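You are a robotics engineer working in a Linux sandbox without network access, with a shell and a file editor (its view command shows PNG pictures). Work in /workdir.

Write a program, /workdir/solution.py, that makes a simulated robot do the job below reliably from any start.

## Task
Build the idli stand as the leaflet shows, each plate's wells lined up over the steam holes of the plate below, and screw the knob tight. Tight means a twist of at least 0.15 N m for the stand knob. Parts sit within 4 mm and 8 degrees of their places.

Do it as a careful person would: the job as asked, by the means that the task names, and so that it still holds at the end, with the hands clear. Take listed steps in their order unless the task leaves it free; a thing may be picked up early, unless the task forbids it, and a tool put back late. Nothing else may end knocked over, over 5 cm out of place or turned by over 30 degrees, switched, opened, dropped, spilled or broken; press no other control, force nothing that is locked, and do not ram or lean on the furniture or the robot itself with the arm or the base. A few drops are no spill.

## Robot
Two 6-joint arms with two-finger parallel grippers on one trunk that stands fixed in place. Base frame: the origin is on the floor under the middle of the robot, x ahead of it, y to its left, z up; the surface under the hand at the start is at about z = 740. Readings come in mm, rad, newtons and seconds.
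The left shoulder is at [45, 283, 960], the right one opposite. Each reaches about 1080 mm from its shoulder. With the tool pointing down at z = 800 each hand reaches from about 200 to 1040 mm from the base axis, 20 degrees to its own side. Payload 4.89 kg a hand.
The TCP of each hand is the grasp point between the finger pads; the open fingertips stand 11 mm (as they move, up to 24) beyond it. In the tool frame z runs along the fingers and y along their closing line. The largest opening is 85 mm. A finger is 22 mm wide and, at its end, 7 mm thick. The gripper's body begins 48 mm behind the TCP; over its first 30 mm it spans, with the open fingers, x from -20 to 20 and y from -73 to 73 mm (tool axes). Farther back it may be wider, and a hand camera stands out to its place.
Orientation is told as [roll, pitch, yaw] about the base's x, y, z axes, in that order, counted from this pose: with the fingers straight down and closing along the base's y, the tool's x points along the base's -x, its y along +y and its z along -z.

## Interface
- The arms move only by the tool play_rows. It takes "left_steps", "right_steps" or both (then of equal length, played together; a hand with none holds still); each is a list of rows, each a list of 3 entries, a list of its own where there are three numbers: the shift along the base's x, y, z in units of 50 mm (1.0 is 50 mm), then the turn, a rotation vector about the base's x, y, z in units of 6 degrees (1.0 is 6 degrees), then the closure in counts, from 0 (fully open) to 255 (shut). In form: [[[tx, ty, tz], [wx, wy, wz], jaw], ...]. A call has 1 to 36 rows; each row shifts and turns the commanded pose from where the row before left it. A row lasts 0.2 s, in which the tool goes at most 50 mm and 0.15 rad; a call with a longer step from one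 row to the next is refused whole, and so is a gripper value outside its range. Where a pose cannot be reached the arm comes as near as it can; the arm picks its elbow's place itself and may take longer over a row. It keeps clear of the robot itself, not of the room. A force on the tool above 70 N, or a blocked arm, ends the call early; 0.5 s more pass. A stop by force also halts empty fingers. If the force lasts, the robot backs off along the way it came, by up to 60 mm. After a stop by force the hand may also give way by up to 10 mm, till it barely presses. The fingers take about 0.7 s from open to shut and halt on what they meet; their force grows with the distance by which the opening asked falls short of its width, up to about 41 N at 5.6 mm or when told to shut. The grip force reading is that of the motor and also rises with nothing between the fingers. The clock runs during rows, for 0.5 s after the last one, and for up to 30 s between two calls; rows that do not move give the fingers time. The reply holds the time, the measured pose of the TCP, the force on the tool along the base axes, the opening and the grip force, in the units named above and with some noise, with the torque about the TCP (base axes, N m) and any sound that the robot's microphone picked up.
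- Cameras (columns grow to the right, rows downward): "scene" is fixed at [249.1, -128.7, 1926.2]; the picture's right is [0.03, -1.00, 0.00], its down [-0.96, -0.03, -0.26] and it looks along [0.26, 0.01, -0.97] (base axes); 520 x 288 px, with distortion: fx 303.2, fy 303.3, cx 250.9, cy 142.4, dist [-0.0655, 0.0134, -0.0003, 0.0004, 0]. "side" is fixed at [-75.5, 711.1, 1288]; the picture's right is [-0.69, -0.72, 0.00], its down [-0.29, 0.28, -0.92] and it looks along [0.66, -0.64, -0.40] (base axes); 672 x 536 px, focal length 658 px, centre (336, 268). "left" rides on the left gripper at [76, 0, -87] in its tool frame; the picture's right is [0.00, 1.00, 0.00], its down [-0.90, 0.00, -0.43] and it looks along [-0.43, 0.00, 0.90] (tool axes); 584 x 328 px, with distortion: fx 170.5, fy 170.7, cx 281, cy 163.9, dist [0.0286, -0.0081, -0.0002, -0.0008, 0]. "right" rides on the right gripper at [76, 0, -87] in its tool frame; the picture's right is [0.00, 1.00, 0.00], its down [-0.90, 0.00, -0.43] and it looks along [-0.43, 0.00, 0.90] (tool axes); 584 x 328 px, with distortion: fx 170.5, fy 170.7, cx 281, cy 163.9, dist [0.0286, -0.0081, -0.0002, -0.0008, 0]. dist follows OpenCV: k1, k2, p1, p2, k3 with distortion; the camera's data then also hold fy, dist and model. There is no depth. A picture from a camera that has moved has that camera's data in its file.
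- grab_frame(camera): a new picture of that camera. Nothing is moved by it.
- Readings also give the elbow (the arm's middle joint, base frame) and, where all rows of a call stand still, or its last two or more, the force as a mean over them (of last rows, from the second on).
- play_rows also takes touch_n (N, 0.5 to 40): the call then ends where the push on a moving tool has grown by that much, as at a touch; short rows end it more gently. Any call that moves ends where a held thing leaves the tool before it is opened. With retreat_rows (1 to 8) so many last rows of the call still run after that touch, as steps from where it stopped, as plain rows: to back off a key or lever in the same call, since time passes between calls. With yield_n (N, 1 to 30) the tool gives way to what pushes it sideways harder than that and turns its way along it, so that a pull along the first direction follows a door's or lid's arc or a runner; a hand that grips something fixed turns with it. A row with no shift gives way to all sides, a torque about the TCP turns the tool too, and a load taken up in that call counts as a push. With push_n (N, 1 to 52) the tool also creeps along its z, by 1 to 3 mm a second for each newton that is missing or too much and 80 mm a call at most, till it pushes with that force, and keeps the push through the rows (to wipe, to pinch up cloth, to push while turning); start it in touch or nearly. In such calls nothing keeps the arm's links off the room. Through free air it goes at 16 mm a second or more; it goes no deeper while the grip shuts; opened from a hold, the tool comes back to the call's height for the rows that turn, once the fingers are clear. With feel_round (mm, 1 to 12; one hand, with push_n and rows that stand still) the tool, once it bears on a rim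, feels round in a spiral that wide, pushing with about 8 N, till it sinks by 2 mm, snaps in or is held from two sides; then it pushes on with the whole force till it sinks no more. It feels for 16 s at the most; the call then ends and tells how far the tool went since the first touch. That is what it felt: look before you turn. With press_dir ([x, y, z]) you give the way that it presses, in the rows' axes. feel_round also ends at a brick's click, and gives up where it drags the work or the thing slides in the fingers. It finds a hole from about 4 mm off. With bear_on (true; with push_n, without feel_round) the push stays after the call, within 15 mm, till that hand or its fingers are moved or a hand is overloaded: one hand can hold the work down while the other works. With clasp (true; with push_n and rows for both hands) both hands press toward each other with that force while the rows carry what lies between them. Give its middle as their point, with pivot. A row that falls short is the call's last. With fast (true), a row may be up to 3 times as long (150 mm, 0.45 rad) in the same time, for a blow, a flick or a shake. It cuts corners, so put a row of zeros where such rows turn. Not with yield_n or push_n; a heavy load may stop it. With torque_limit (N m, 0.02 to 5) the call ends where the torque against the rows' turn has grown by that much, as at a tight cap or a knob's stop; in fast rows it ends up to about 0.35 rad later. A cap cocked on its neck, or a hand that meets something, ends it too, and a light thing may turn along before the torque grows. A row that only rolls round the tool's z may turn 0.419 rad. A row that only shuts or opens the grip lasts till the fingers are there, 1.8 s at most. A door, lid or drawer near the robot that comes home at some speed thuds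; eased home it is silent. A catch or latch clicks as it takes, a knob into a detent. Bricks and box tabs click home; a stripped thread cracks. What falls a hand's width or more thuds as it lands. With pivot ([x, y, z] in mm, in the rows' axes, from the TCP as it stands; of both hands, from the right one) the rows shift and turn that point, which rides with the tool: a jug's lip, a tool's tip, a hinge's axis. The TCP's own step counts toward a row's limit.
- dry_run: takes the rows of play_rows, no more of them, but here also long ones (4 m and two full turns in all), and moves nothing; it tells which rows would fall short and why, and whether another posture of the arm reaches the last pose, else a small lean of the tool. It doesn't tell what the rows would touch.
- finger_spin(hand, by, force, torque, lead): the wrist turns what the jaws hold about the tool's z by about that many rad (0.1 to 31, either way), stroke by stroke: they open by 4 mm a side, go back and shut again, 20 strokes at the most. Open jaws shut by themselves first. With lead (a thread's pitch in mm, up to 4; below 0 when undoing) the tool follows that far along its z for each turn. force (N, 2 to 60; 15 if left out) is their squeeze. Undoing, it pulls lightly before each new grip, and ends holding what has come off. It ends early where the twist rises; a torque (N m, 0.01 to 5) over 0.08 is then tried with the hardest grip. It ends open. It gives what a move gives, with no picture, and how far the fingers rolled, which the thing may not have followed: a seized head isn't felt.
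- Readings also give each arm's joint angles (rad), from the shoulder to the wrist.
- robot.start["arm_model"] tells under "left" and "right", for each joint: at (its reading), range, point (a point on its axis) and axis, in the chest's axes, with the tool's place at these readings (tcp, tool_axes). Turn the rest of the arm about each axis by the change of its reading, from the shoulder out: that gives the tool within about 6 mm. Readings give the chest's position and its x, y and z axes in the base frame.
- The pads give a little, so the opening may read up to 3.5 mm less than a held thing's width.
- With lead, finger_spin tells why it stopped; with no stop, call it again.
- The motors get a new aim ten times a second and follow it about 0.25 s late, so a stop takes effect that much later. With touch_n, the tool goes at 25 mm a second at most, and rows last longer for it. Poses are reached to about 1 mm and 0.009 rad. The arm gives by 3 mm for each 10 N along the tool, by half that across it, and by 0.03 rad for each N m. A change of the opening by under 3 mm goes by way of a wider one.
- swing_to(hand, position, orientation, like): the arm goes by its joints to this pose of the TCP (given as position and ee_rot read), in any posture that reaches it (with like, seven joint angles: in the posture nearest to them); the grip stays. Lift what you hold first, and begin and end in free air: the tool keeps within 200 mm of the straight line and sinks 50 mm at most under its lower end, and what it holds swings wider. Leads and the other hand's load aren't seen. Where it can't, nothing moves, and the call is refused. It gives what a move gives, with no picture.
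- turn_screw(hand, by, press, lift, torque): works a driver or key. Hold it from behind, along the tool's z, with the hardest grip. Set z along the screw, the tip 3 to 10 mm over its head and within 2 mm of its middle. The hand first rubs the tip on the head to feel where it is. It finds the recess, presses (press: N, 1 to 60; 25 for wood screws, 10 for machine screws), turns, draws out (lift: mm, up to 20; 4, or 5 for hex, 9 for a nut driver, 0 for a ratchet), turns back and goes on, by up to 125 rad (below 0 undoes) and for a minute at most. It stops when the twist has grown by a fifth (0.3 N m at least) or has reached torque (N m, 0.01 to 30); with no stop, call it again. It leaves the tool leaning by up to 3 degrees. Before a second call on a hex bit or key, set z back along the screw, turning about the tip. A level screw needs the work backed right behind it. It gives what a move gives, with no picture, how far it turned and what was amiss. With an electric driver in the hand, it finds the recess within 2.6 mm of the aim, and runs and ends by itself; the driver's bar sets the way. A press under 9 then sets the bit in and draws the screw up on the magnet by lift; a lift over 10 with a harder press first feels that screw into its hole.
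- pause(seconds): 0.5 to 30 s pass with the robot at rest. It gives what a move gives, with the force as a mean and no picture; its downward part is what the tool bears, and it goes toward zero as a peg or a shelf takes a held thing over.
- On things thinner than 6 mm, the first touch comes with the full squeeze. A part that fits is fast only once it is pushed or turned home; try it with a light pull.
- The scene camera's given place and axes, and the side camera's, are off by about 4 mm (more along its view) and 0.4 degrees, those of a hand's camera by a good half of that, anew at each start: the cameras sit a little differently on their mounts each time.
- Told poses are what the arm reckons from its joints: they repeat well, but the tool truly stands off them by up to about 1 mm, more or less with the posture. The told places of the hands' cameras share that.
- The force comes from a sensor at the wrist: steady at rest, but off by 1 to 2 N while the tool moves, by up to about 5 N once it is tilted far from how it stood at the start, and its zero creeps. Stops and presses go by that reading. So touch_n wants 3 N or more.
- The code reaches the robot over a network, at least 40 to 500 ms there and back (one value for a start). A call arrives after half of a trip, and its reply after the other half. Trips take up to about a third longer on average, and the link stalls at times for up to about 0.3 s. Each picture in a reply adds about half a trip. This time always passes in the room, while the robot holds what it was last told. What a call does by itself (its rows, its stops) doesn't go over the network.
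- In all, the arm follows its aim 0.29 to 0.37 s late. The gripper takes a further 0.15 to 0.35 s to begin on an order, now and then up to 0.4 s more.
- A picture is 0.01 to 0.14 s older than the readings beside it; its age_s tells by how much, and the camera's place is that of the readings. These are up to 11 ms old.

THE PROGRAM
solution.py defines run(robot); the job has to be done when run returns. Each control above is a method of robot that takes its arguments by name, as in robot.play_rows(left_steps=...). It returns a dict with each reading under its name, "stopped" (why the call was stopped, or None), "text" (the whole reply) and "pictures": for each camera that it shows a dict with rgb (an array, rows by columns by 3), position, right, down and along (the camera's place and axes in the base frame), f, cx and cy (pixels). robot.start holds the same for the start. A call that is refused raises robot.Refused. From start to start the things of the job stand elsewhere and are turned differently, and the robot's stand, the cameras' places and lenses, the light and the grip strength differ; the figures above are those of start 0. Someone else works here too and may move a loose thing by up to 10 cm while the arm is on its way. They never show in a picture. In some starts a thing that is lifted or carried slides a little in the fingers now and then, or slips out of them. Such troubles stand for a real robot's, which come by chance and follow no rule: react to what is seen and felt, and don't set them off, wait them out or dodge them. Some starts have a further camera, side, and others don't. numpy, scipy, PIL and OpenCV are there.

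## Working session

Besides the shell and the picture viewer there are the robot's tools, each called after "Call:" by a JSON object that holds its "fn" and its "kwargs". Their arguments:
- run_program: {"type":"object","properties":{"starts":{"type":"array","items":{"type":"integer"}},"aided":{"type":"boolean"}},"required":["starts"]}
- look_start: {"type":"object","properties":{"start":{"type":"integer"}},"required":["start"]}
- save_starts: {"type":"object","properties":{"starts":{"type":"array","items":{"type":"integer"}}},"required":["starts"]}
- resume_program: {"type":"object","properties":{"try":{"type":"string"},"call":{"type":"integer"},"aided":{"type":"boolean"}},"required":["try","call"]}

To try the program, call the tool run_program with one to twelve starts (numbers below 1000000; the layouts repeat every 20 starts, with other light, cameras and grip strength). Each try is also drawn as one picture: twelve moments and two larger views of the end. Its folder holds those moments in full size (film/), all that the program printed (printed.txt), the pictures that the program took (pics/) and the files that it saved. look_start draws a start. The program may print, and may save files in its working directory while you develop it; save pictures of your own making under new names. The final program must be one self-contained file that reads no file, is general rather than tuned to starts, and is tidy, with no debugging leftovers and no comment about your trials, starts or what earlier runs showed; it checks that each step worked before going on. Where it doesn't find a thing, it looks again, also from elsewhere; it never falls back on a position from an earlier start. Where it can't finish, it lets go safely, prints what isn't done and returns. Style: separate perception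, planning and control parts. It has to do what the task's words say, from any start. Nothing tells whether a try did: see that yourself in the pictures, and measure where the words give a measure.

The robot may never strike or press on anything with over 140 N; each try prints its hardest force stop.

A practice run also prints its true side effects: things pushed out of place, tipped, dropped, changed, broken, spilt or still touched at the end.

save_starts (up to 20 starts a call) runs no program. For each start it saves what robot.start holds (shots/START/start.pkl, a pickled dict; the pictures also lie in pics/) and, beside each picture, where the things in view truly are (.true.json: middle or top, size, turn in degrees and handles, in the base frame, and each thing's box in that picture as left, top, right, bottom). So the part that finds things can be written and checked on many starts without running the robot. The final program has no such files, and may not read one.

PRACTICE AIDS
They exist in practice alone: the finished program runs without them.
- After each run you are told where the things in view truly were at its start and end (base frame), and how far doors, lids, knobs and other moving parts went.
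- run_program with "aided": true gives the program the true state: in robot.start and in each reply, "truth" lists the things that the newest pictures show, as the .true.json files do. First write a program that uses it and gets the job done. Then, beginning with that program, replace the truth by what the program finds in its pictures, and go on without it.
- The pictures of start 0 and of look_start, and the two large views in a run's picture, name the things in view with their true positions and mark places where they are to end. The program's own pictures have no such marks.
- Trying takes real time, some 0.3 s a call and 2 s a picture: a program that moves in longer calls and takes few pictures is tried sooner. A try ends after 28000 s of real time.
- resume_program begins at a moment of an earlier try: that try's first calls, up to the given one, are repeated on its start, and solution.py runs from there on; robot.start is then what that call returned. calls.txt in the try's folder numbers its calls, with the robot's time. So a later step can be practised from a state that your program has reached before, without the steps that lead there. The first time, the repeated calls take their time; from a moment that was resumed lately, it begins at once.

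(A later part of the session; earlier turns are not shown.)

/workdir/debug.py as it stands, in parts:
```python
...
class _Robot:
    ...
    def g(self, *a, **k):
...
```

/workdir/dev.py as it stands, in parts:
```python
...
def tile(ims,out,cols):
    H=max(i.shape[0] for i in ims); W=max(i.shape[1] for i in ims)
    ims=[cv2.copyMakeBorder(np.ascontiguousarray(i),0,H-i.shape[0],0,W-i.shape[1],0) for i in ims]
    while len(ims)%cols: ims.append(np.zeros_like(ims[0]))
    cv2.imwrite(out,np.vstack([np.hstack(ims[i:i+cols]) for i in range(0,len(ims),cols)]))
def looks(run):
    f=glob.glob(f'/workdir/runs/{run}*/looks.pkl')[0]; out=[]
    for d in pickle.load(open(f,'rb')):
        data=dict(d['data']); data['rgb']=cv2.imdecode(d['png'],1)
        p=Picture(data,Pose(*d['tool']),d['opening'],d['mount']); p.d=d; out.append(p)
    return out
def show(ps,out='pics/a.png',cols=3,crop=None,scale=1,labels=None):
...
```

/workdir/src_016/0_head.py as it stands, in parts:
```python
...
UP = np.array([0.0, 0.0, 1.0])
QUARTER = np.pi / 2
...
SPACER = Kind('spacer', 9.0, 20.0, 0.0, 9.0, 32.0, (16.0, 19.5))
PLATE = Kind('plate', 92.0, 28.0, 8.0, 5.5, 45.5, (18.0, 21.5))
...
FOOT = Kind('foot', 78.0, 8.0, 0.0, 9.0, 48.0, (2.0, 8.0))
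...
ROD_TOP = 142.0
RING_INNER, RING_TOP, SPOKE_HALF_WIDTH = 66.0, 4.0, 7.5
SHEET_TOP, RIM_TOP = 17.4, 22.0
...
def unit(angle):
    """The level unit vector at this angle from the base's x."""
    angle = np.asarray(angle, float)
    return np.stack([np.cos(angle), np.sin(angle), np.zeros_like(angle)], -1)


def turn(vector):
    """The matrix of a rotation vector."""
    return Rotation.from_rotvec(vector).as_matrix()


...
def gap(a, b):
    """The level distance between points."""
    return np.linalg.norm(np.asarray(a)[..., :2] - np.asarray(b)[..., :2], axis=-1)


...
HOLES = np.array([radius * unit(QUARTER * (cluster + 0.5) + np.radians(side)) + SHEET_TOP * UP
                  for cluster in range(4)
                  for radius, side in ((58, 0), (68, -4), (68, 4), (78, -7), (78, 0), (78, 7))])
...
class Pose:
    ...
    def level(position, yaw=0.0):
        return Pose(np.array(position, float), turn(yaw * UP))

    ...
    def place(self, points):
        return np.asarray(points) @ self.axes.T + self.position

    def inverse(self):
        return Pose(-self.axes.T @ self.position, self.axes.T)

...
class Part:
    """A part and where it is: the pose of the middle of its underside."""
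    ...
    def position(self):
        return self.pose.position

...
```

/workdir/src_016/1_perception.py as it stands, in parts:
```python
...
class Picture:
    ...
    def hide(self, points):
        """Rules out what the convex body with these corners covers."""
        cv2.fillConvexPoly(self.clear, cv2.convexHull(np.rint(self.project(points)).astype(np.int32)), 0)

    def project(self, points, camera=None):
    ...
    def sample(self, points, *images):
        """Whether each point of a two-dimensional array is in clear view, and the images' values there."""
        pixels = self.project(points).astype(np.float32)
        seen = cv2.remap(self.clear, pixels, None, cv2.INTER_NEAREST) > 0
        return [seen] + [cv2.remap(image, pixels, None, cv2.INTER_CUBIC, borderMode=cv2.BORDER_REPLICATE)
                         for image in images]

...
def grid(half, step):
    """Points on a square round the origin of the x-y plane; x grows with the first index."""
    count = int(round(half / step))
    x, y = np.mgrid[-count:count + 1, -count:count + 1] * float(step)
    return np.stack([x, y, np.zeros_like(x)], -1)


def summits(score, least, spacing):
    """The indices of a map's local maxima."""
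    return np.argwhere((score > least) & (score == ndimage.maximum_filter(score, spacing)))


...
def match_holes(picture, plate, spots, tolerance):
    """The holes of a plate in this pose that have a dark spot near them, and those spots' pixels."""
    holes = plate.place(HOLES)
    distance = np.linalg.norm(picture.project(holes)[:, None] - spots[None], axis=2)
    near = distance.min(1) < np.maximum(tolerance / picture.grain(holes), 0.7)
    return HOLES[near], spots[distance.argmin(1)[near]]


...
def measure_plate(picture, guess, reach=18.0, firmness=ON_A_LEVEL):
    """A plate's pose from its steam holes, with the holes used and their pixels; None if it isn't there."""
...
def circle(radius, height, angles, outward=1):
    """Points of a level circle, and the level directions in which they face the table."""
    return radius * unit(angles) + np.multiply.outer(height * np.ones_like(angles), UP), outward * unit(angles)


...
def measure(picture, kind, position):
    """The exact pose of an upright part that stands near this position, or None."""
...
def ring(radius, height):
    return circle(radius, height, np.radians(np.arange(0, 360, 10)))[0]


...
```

View /workdir/pics/a.png

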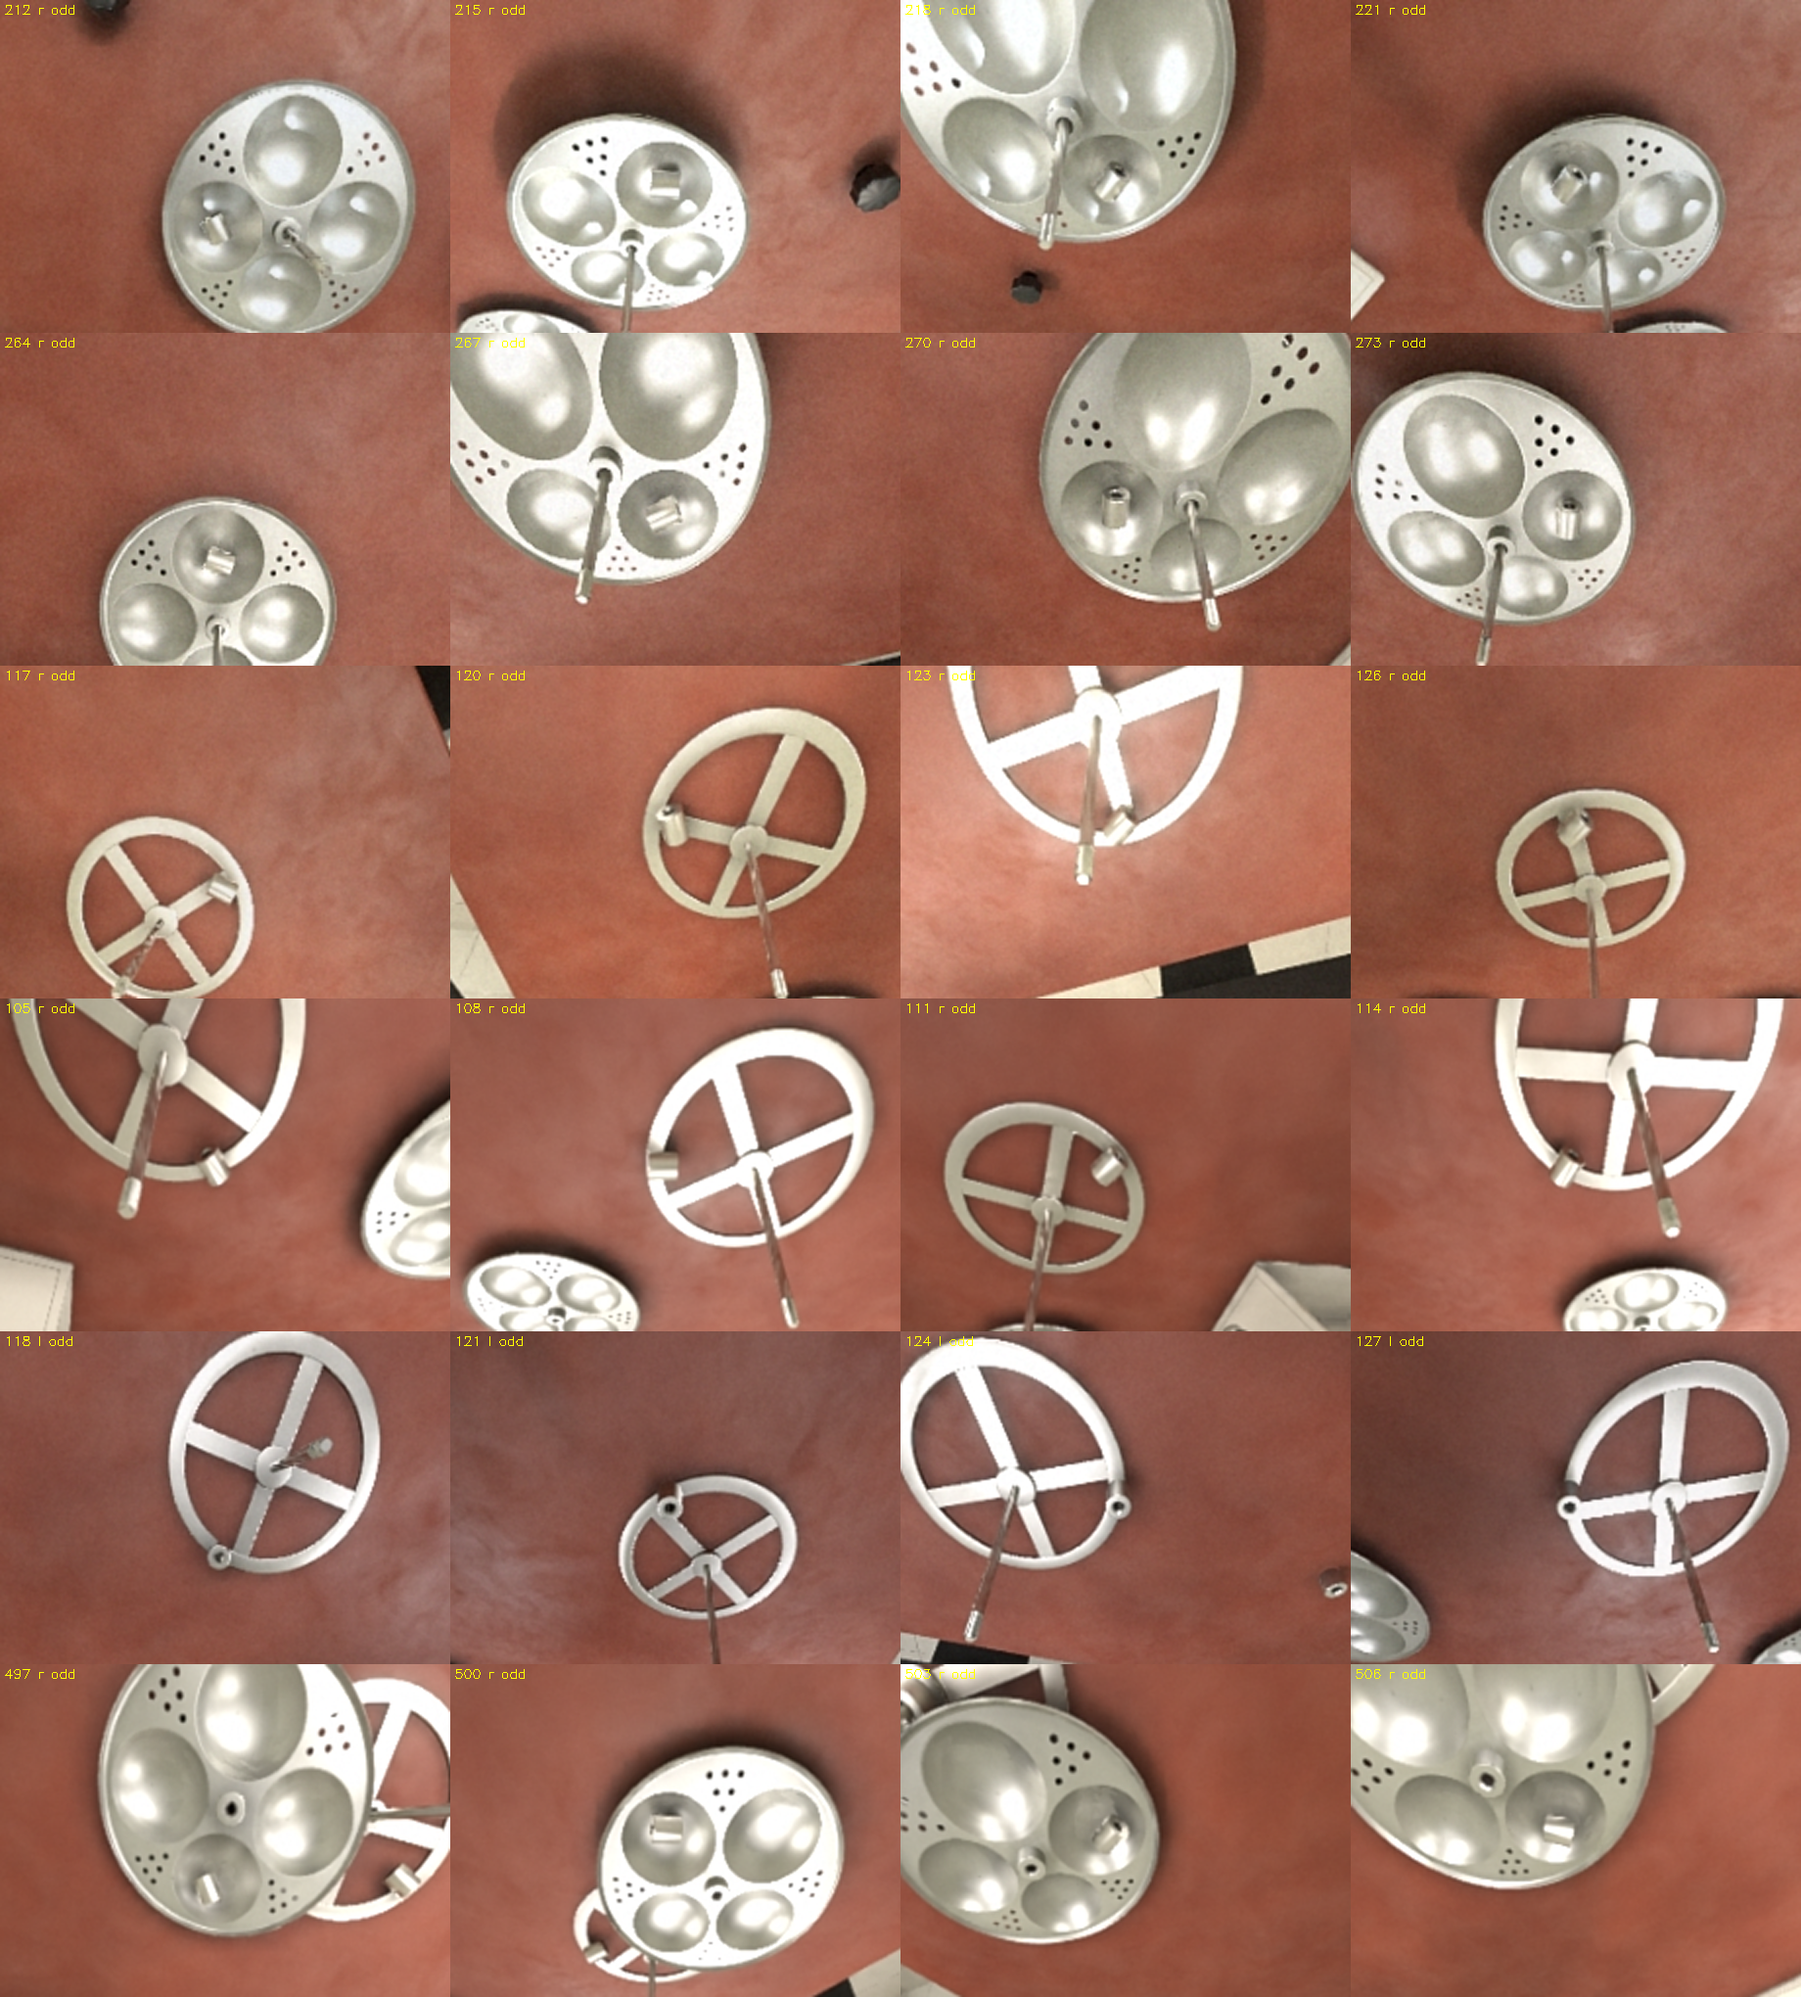

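```bash
cd /workdir && cat > t15.py <<'EOF'
from dev import *
from itertools import permutations
from scipy.cluster.hierarchy import fclusterdata
ANY_WAY=np.zeros(6)
def spots3(picture, plate, half, least):
    step = 0.75
    points = grid(half, step) + SHEET_TOP * UP
    seen, green = picture.sample(plate.place(points), picture.green)
    shade = np.log(np.maximum(green, 0) + 15)
    xx, xy, yy = (ndimage.gaussian_filter(shade, 2.2, order=order) for order in ((2, 0), (1, 1), (0, 2)))
    hollow = 2.2 ** 2 * ((xx + yy) / 2 - np.hypot((xx - yy) / 2, xy)) * ndimage.binary_erosion(seen, iterations=4)
    return plate.place(np.reshape([points[i,j] for i,j in summits(hollow,least,7)],(-1,3)))
def find_plates(picture, centre, least=0.012):
    spots = spots3(picture, Pose.level(centre + 15 * UP), 230, least)
    if len(spots) < 12: return []
    labels = fclusterdata(spots, 16, 'distance')
    groups = [spots[labels == label].mean(0) for label in np.unique(labels) if 4 <= np.sum(labels == label) <= 8]
    corners = HOLES.reshape(4, 6, 3).mean(1)[:3]
    pixels = picture.project(spots)
    guesses = []
    for trio in permutations(groups, 3):
        a,b,c=trio
        if np.cross(b - a, c - b)[2] < 0 or max(gap(a, b), gap(b, c)) > 190: continue
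        rays = picture.camera.inverse().place(trio)
        _, turns, shifts = cv2.solveP3P(corners, rays[:, :2] / rays[:, 2:], np.eye(3), None, cv2.SOLVEPNP_AP3P)
        for vector, shift in zip(turns, shifts):
            if not np.all(np.isfinite(shift)): continue
            pose = picture.camera @ Pose(shift.ravel(), turn(vector.ravel()))
            if pose.tilt < 1.25 and -20 < pose.position[2] - centre[2] < 150:
                guesses.append((len(match_holes(picture, pose, pixels, 3.0)[0]), pose))
    plates = []
    for count, guess in sorted(guesses, key=lambda g: -g[0])[:12]:
        if count>=12 and all(np.linalg.norm(guess.position - p.position) > 25 for _, p in plates):
            found = measure_plate(picture, guess, 5, ANY_WAY)
            if found and len(found[1]) >= 15: plates.append((len(found[1]), found[0]))
    return plates,len(spots),len(groups)
if __name__=='__main__':
  for s in (40,41,42,43,44,46,47,50,52,53):
    for p in [p for p in looks(f'017_start{s}') if 'odd' in p.d['tag']][-8:]:
        t=time.time(); r=find_plates(p,np.array([*p.tool.position[:2],740]))
        if not r: print(s,p.d['n'],'-'); continue
        T=[t for t in p.d['truth'] if 'plate' in t['name']]; out=''
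        for n,q in r[0]:
            m=q.place(14*UP); tt=min(T,key=lambda t:np.linalg.norm(t['centre']-m))
            out+=f" | {n} e{(m-tt['centre']).round(0)} t{np.degrees(q.tilt):.0f}/{tt['tilt']}"
        near=[t['tilt'] for t in T if gap(np.array(t['centre']),p.tool.position)<150]
        print(s,p.d['n'],r[1:],near,out,f'{time.time()-t:.1f}')
EOF
python3 t15.py
```

```text
40 265 (86, 7) [2]  | 24 e[ 0. -0. -0.] t2/2 0.2
40 268 (98, 3) [2]  0.1
40 271 (130, 3) [2]  0.1
40 274 (85, 3) [2]  0.0
41 111 (110, 0) []  0.1
41 114 (79, 4) []  0.1
41 117 (181, 7) []  0.1
41 120 (146, 1) []  0.0
41 380 (221, 4) [5, 19]  0.1
41 383 (174, 0) [5, 19]  0.1
41 386 (185, 4) [5, 19]  0.1
41 389 (170, 5) [5, 19]  0.1
42 233 (271, 2) [6]  0.0
42 236 (179, 5) [6]  0.1
42 239 (136, 5) [6]  0.1
42 242 (147, 5) [6]  0.0
42 247 (472, 4) []  0.0
42 250 (435, 12) []  0.2
42 253 (436, 6) [6]  0.1
42 256 (454, 6) [6]  0.1
43 285 (159, 4) [3]  0.1
43 288 (182, 0) [3]  0.1
43 291 (244, 3) []  0.1
43 294 (162, 4) []  0.1
43 299 (112, 2) [3]  0.1
43 302 (150, 5) [3]  0.1
43 305 (176, 1) [3]  0.1
43 308 (100, 5) [3]  0.1
44 497 (103, 4) [7]  | 23 e[ 1. -1. -1.] t7/7 0.1
44 500 (141, 4) [7]  0.1
44 503 (110, 4) [7]  0.1
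44 506 (45, 3) [7]  0.1
44 509 (108, 3) [7]  0.1
44 512 (90, 8) [7]  | 24 e[ 1. -0. -1.] t7/7 0.1
44 515 (151, 2) [7]  0.1
44 518 (118, 3) [7]  0.1
46 299 (205, 2) [0]  0.0
46 302 (186, 4) [0]  0.1
46 305 (128, 5) [0]  0.1
46 308 (153, 4) [0]  0.1
46 313 (245, 9) [0]  0.1
46 316 (318, 3) [0]  0.1
46 319 (206, 4) [0]  0.1
46 322 (230, 7) [0]  0.1
47 470 (120, 2) [7]  0.0
47 473 (116, 1) [7]  0.0
47 476 (84, 6) [7]  | 24 e[ 2.  2. -1.] t6/7 0.1
47 479 (118, 0) [7]  0.0
50 185 (454, 6) [52]  0.1
50 188 (312, 6) [52]  0.1
50 191 (359, 3) [52]  0.0
50 194 (315, 13) [52]  0.3
52 405 (348, 6) [19, 5]  0.1
52 408 (294, 0) [19, 5]  0.0
52 411 (346, 9) [19, 5]  0.1
52 414 (348, 2) [5]  0.0
52 417 (344, 9) [19, 5]  0.1
52 420 (321, 12) [19, 5]  0.1
52 423 (315, 4) [19, 5]  0.0
52 426 (321, 2) [19, 5]  0.0
53 624 (49, 3) [0, 5, 26]  0.0
53 627 (82, 9) [26]  | 24 e[-1. -2. -2.] t27/26 | 21 e[ 0. -2. -0.] t5/5 0.1
53 630 (64, 8) [26]  | 24 e[-0. -2. -1.] t26/26 0.1
53 633 (54, 6) [0, 5, 26]  | 24 e[-0. -2. -1.] t26/26 0.2
```

```bash
cd /workdir && cat > t16.py <<'EOF'
from t15 import *
ps=[]
for s,n in ((41,380),(41,383),(42,236),(50,188),(52,423),(43,302)):
    p=[p for p in looks(f'017_start{s}') if p.d['n']==n][0]
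    im=cv2.resize(p.data['rgb'][:,:,::-1],None,fx=3,fy=3,interpolation=cv2.INTER_CUBIC)
    for least,col in ((0.012,(255,0,0)),(0.025,(0,255,0)),(0.05,(0,255,255))):
        for q in p.project(spots3(p,Pose.level([*p.tool.position[:2],755]),230,least)): cv2.circle(im,tuple(np.rint(q*3+1).astype(int)),2,col,-1)
    p.im=im[:600,330:1230]; ps.append(p)
show(ps,'pics/a.png',2)
EOF
python3 t16.py
```

```text
(no output)
```

View /workdir/pics/a.png

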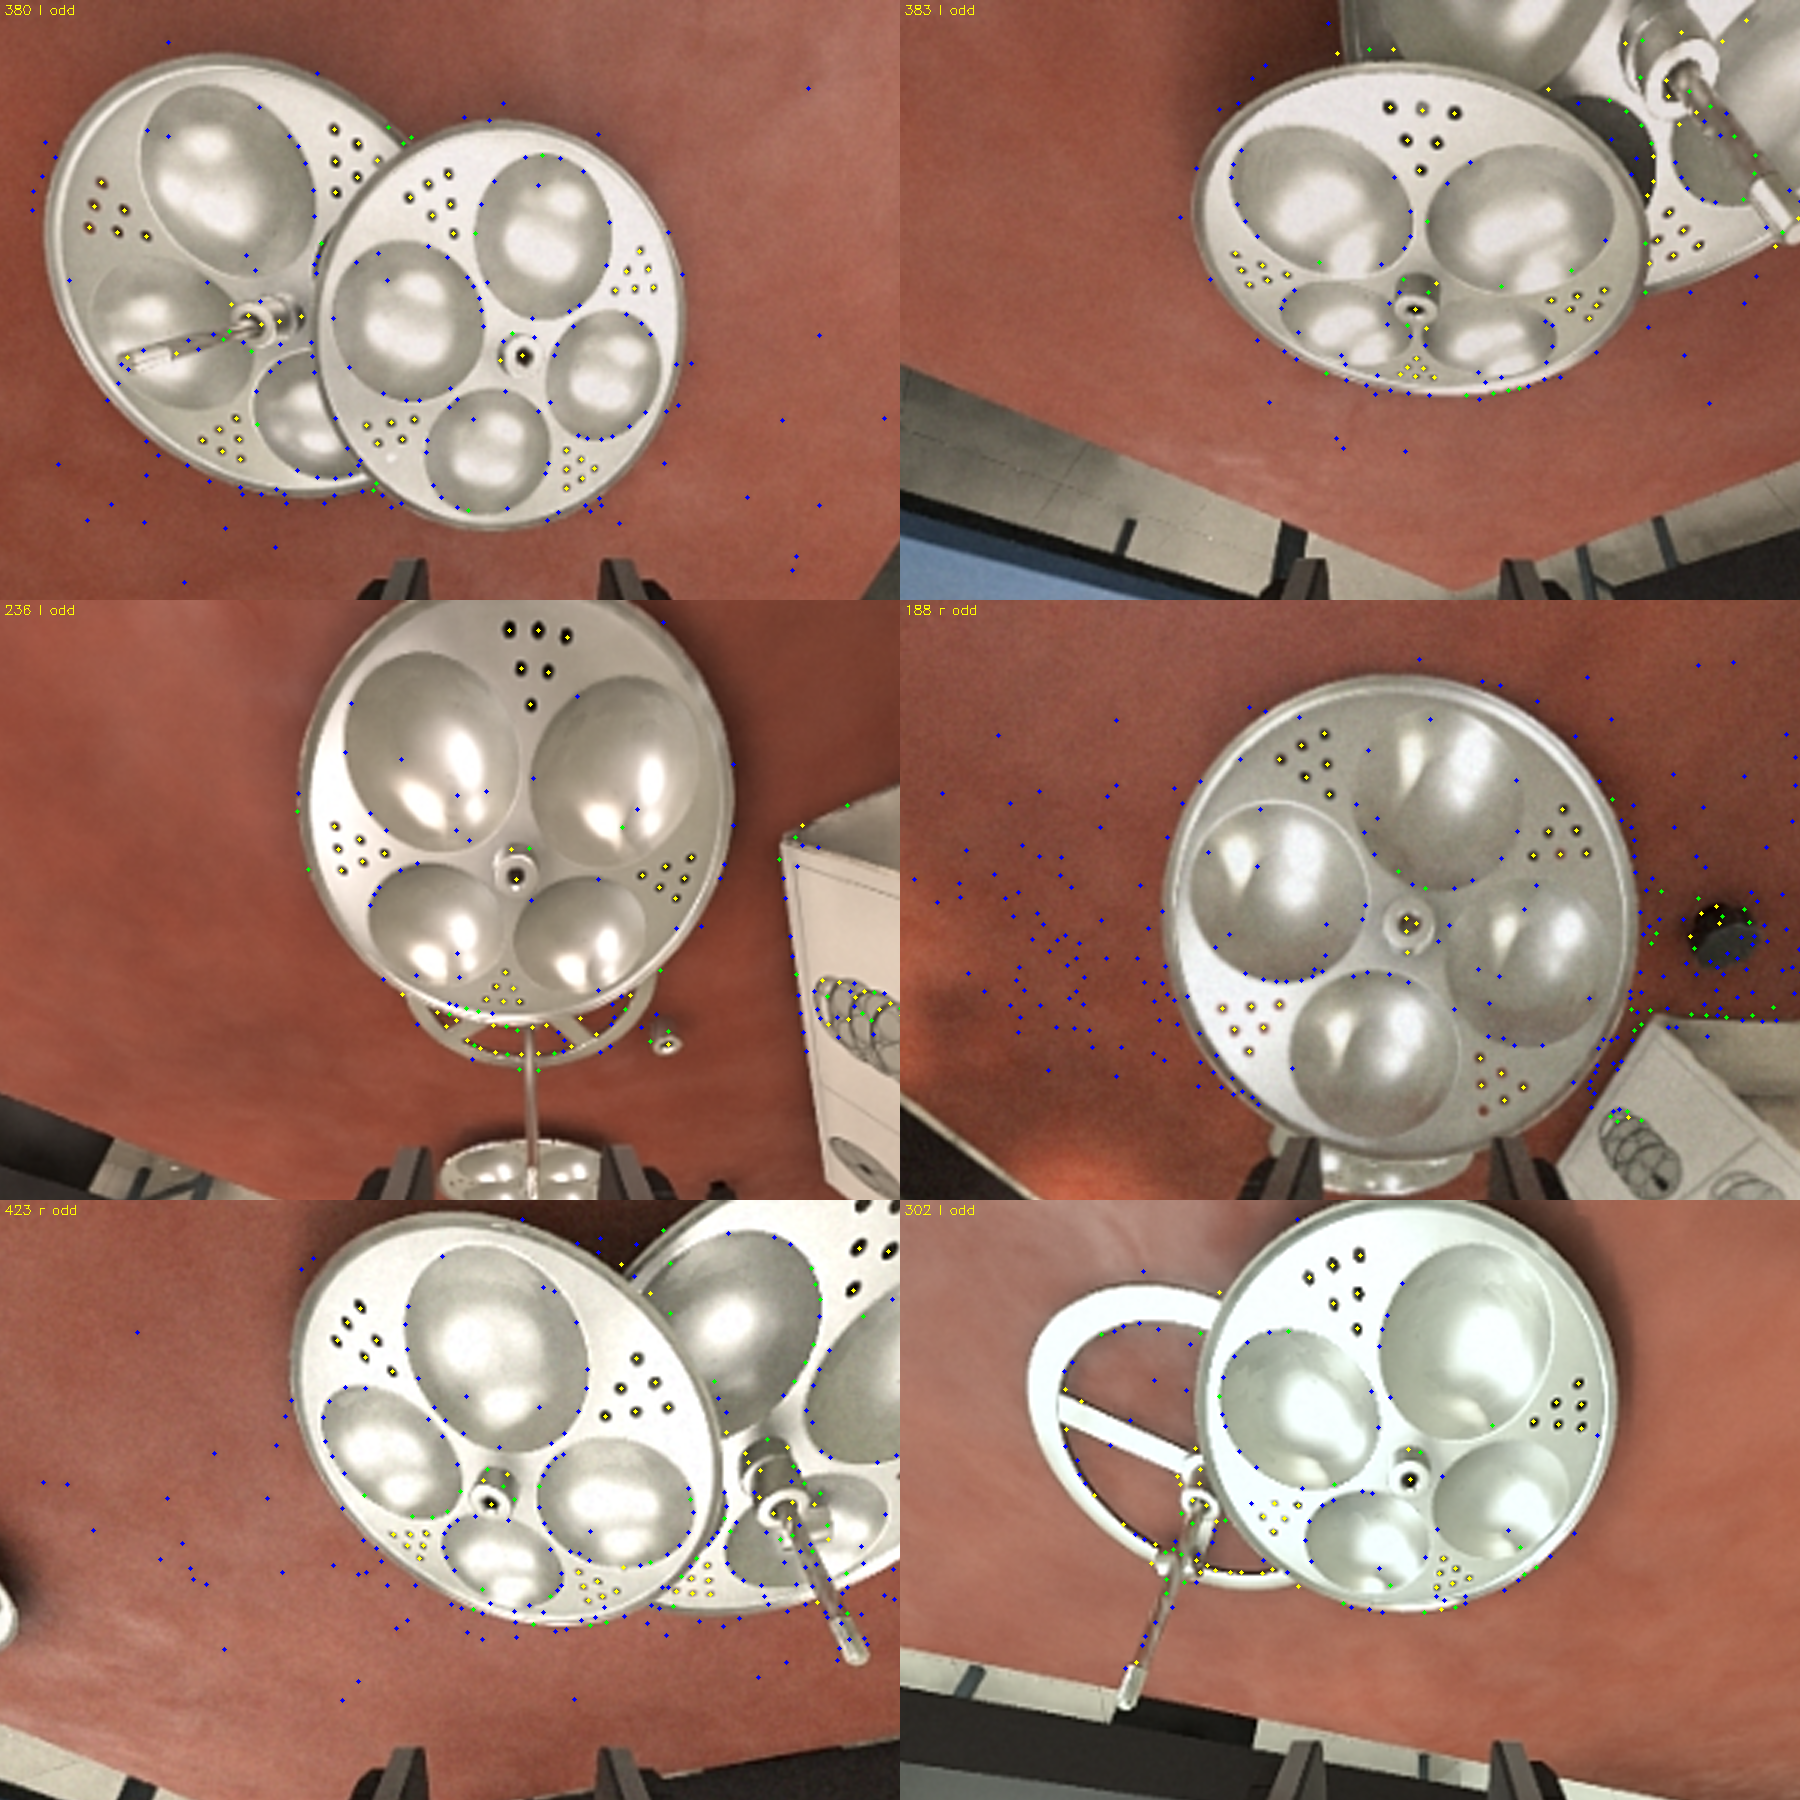

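```bash
cd /workdir && sed -i 's/least=0.012/least=0.045/; s/fclusterdata(spots, 16/fclusterdata(spots, 18/' t15.py && python3 t15.py
```

```text
40 265 (44, 7) [2]  | 24 e[ 0. -0. -0.] t2/2 0.1
40 268 (39, 5) [2]  | 24 e[-0.  0. -1.] t2/2 0.1
40 271 (53, 3) [2]  | 24 e[ 0.  0. -1.] t2/2 0.1
40 274 (30, 4) [2]  | 24 e[-0.  0. -0.] t2/2 0.1
41 111 (15, 1) []  0.1
41 114 -
41 117 (25, 1) []  0.1
41 120 (25, 2) []  0.1
41 380 (52, 6) [5, 19]  | 23 e[-1. -1. -2.] t19/19 0.1
41 383 (55, 5) [5, 19]  | 24 e[-1. -0. -1.] t19/19 0.1
41 386 (43, 6) [5, 19]  | 24 e[-1. -1. -1.] t19/19 0.1
41 389 (48, 8) [5, 19]  | 24 e[-1. -1. -1.] t19/19 | 15 e[-3. -1.  2.] t0/5 | 24 e[-1. -0. -1.] t19/19 0.3
42 233 (62, 6) [6]  | 24 e[-0. -0. -1.] t6/6 0.1
42 236 (57, 5) [6]  | 24 e[-0. -0. -1.] t6/6 0.1
42 239 (33, 4) [6]  | 22 e[-0.  0. -0.] t6/6 0.1
42 242 (40, 3) [6]  | 23 e[-0.  0. -1.] t6/6 0.1
42 247 (76, 6) []  0.1
42 250 (68, 9) []  0.1
42 253 (42, 5) [6]  0.0
42 256 (79, 6) [6]  0.1
43 285 (46, 3) [3]  | 24 e[-0.  3. -2.] t3/3 0.1
43 288 (49, 1) [3]  0.0
43 291 (61, 4) []  0.1
43 294 (41, 2) []  0.1
43 299 (40, 6) [3]  | 24 e[ 0.  1. -0.] t3/3 0.1
43 302 (58, 6) [3]  | 23 e[ 1.  1. -1.] t3/3 0.1
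43 305 (72, 6) [3]  | 24 e[ 0.  0. -0.] t3/3 0.2
43 308 (44, 4) [3]  | 24 e[ 0.  1. -1.] t3/3 0.2
44 497 (38, 6) [7]  0.2
44 500 (37, 4) [7]  | 22 e[ 1. -1. -0.] t7/7 0.1
44 503 (44, 4) [7]  0.1
44 506 (22, 3) [7]  0.1
44 509 (48, 6) [7]  | 18 e[ 1. -1. -1.] t7/7 0.1
44 512 (39, 3) [7]  0.1
44 515 (40, 5) [7]  | 22 e[ 1. -1. -1.] t7/7 0.2
44 518 (39, 4) [7]  | 21 e[ 1. -1. -1.] t7/7 0.1
46 299 (51, 7) [0]  | 24 e[-1.  0. -1.] t0/0 0.2
46 302 (39, 4) [0]  | 24 e[-1.  0. -1.] t1/0 0.1
46 305 (41, 5) [0]  | 24 e[-1.  0. -1.] t0/0 0.1
46 308 (54, 9) [0]  | 24 e[-1. -0. -1.] t0/0 0.2
46 313 (49, 7) [0]  | 24 e[ 0. -1. -0.] t1/0 0.2
46 316 (64, 8) [0]  | 24 e[ 0. -1. -0.] t0/0 0.1
46 319 (36, 5) [0]  | 15 e[ 0. -2. -1.] t0/0 0.1
46 322 (29, 3) [0]  0.0
47 470 (46, 5) [7]  | 24 e[ 1.  2. -1.] t6/7 0.1
47 473 (35, 5) [7]  0.1
47 476 (39, 4) [7]  | 24 e[ 2.  2. -1.] t6/7 0.2
47 479 (41, 5) [7]  | 24 e[ 2.  2. -1.] t7/7 0.1
50 185 (48, 3) [52]  0.0
50 188 (32, 5) [52]  | 23 e[-1. -2. -1.] t52/52 0.1
50 191 (39, 2) [52]  0.0
50 194 (31, 4) [52]  | 18 e[-0. -2. -0.] t52/52 0.1
52 405 (42, 3) [19, 5]  0.1
52 408 (58, 4) [19, 5]  | 15 e[-1.  8. -6.] t17/19 0.1
52 411 (42, 6) [19, 5]  | 18 e[-1.  2.  0.] t4/5 0.2
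52 414 (62, 4) [5]  | 19 e[-1.  1. -1.] t5/5 0.1
52 417 (51, 3) [19, 5]  0.1
52 420 (48, 7) [19, 5]  | 22 e[-0.  1. -0.] t19/19 | 15 e[-1.  3.  5.] t1/5 0.2
52 423 (61, 7) [19, 5]  | 24 e[-1.  1. -1.] t19/19 0.3
52 426 (65, 8) [19, 5]  | 24 e[-0.  1. -0.] t19/19 | 18 e[-1.  1. -1.] t5/5 0.2
53 624 (25, 4) [0, 5, 26]  | 23 e[-1. -2. -1.] t27/26 0.2
53 627 (35, 6) [26]  | 24 e[-1. -2. -2.] t27/26 0.1
53 630 (33, 5) [26]  | 24 e[-0. -2. -1.] t26/26 0.1
53 633 (21, 3) [0, 5, 26]  0.1
```

```bash
cd /workdir && cat > t16.py <<'EOF'
from t15 import *
ims=[]
for s,n in ((42,236),(43,302),(40,271)):
    p=[p for p in looks(f'017_start{s}') if p.d['n']==n][0]
    q=find_plates(p,np.array([*p.tool.position[:2],740]))[0][0][1]
    pts=grid(100,1/3)+SHEET_TOP*UP
    im=cv2.cvtColor(np.clip(p.sample(q.place(pts),p.green)[1],0,255).astype(np.uint8),cv2.COLOR_GRAY2BGR)
    for k in range(4):
        for a in np.radians(np.arange(0,360,15)):
            c=(50*unit(k*QUARTER)+32*unit(a))[:2]*3+300; cv2.circle(im,(int(c[1]),int(c[0])),1,(0,0,255),-1)
    for r in (86,92):
        for a in np.radians(np.arange(0,360,10)):
            c=r*unit(a)[:2]*3+300; cv2.circle(im,(int(c[1]),int(c[0])),1,(0,255,0),-1)
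    ims.append(im)
tile(ims,'pics/a.png',3)
EOF
python3 t16.py
```

```text
(no output)
```

View /workdir/pics/a.png

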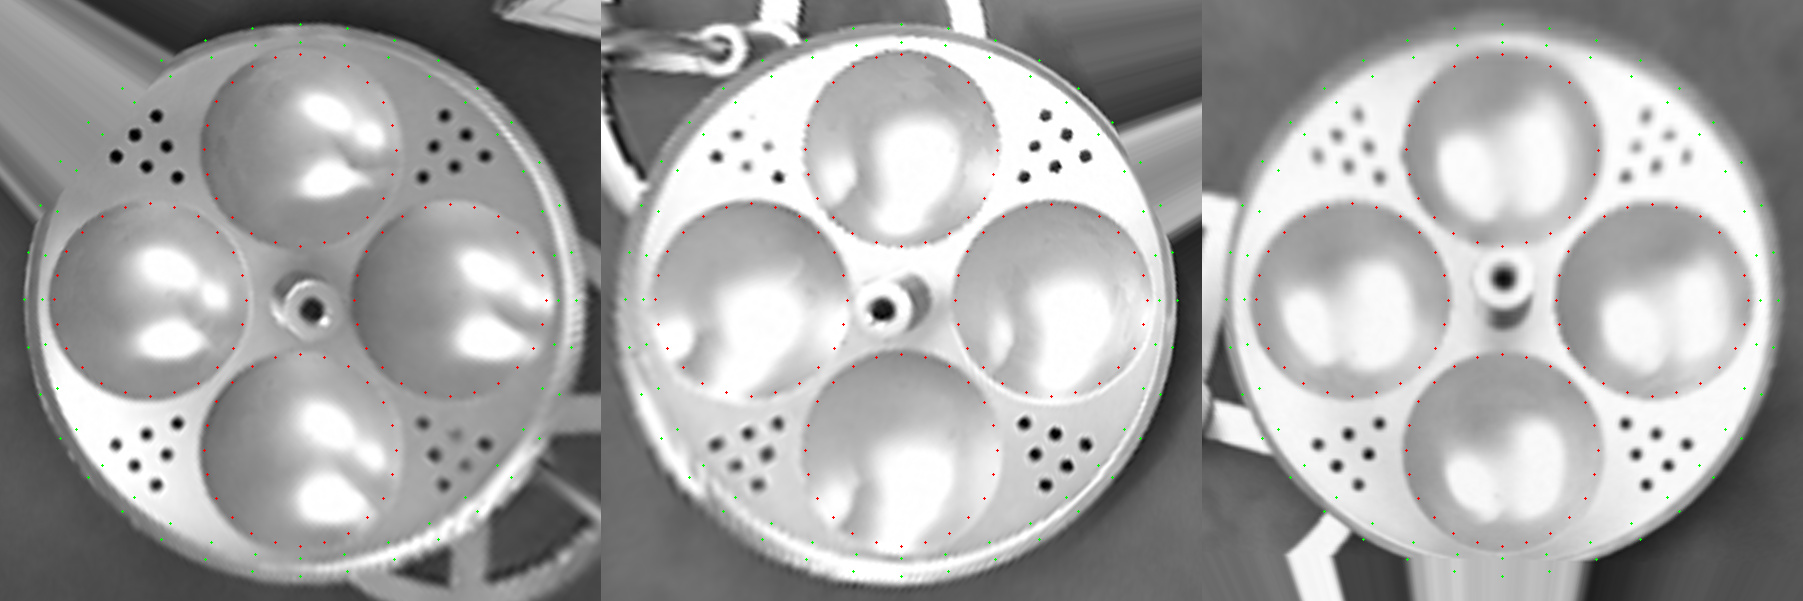

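```bash
cd /workdir && cat > t17.py <<'EOF'
from t15 import *
WELLS=50*unit(QUARTER*np.arange(4)); WELL_RADIUS=33.0
def floor_height(kind, points):
    if kind is FOOT: return np.full(points.shape[:-1], RING_TOP / 2)
    inside = gap(points[..., None, :], WELLS).min(-1)
    return np.minimum(SHEET_TOP, 2 + (SHEET_TOP - 2) * (inside / WELL_RADIUS) ** 2)
def own_edges(kind):
    angles = np.radians(np.arange(0, 360, 0.5))
    if kind is FOOT:
        rings = [circle(r, z, angles)[0] for r in (FOOT.radius, RING_INNER, 14) for z in (0, RING_TOP)]
        spoke = np.array([(x, y, z) for x in range(-66, 67) for y in (-SPOKE_HALF_WIDTH, SPOKE_HALF_WIDTH) for z in (0, RING_TOP)])
        return np.vstack([*rings, spoke, spoke[:, [1, 0, 2]]])
    rings = [circle(r, z, angles)[0] for r, z in ((92, RIM_TOP), (89, RIM_TOP), (86, SHEET_TOP))]
    return np.vstack([*rings, *(circle(WELL_RADIUS, SHEET_TOP, angles)[0] + well for well in WELLS), *(ring(1.5, 0) + hole for hole in HOLES)])
def clutter(picture, support, kind, middles, cap=0.12):
    edges = ndimage.gaussian_gradient_magnitude(np.log(picture.green + 15), 0.7)
    known = np.zeros(edges.shape, np.uint8)
    for pixel in np.rint(picture.project(support.pose.place(own_edges(support.kind)))).astype(int):
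        cv2.circle(known, pixel, 2, 1, -1)
    free = picture.clear * (1 - known)
    size = 0.8 * kind.radius * picture.data['f'] / np.linalg.norm(support.position - picture.camera.position)
    amount, share = (ndimage.gaussian_filter(image, size) for image in (np.minimum(edges, cap) * free, free))
    picture.dbg = np.minimum(edges, cap) * free / cap
    seen, amount, share = picture.sample(middles, amount, share)
    return amount / (share + 0.25), seen
def search(pictures, support, kind):
    points = grid(support.kind.radius + 4, 1.0)
    middles = support.pose.place(points + (floor_height(support.kind, points) + kind.radius)[..., None] * UP)
    maps, seen = map(np.array, zip(*[clutter(p, support, kind, middles) for p in pictures]))
    score = np.exp(np.sum(seen * np.log(maps.clip(1e-3)), 0) / np.maximum(seen.sum(0), 1)) * (seen.sum(0) >= 2)
    r = gap(points, np.zeros(3))
    score *= (r < support.kind.radius + (3 if support.kind is FOOT else -12)) & (r > 20)
    best = np.unravel_index(score.argmax(), score.shape)
    second = (score * (gap(middles, middles[best]) > 28)).max()
    return middles[best], score.max(), second
if __name__=='__main__':
  ims=[]
  for s,k,kind in ((46,0,PLATE),(46,8,PLATE),(52,0,PLATE),(43,0,FOOT),(44,0,FOOT),(49,0,FOOT),(44,4,PLATE),(48,0,FOOT),(42,0,FOOT),(40,0,PLATE),(43,8,PLATE),(46,4,PLATE)):
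    L=[p for p in looks(f'017_start{s}') if 'odd' in p.d['tag']][k:k+4]
    T=list({tuple(t['centre']):t for p in L for t in p.d['truth']}.values())
    st=np.array(L[0].d['stand'][0]); mid=np.mean([p.tool.position for p in L],0)
    if kind is FOOT: pose=next(filter(None,(measure(p,FOOT,st) for p in L)))
    else: pose=max([q for p in L for q in (find_plates(p,np.array([*mid[:2],740])) or [[]])[0] if gap(q[1].position,mid)<110],key=lambda q:q[0])[1]
    if gap(pose.position,st)<15: st=np.array([*pose.position[:2],740])
    for p in L:
        p.hide(st+np.vstack([ring(5,0 if kind is FOOT else 45),ring(5,ROD_TOP+2)]))
        p.hide(pose.place(np.vstack([ring(15,4),ring(15,8)]) if kind is FOOT else np.vstack([ring(11,17),ring(11,29)])))
    t=time.time(); m,a,b=search(L,Part(kind,pose),SPACER)
    tt=min([t for t in T if 'spacer' in t['name']],key=lambda t:np.linalg.norm(t['centre']-m))
    print(s,k,kind.name,f'{a:.4f} {b:.4f}',(m-tt['centre']).round(0),f'{time.time()-t:.1f}')
    for p in L[:2]:
        p.im=cv2.cvtColor((p.dbg*255).astype(np.uint8),cv2.COLOR_GRAY2BGR); cv2.circle(p.im,p.project(m).astype(int),9,(0,0,255)); ims.append(p)
  show(ims,'pics/a.png',6,crop=(170,0,400,170),scale=1.3)
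EOF
python3 t17.py
```

```text
46 0 plate 0.0598 0.0413 [-7. -2.  0.] 0.1
46 8 plate 0.0598 0.0373 [-1. -1. -0.] 0.1
52 0 plate 0.0576 0.0320 [-2.  4. -1.] 0.1
43 0 foot 0.0428 0.0187 [ 2. -4. -1.] 0.1
44 0 foot 0.0506 0.0152 [-3. -6. -2.] 0.1
49 0 foot 0.0506 0.0183 [ 2. -0. -3.] 0.1
44 4 plate 0.0582 0.0314 [ 3. -1. -1.] 0.1
48 0 foot 0.0488 0.0160 [4. 9. 1.] 0.1
42 0 foot 0.0382 0.0224 [-37. 160.   1.] 0.1
40 0 plate 0.0314 0.0275 [151. -11.   1.] 0.1
43 8 plate 0.0326 0.0322 [  86. -104.    1.] 0.1
46 4 plate 0.0401 0.0388 [ 54. 161.  -3.] 0.1
```

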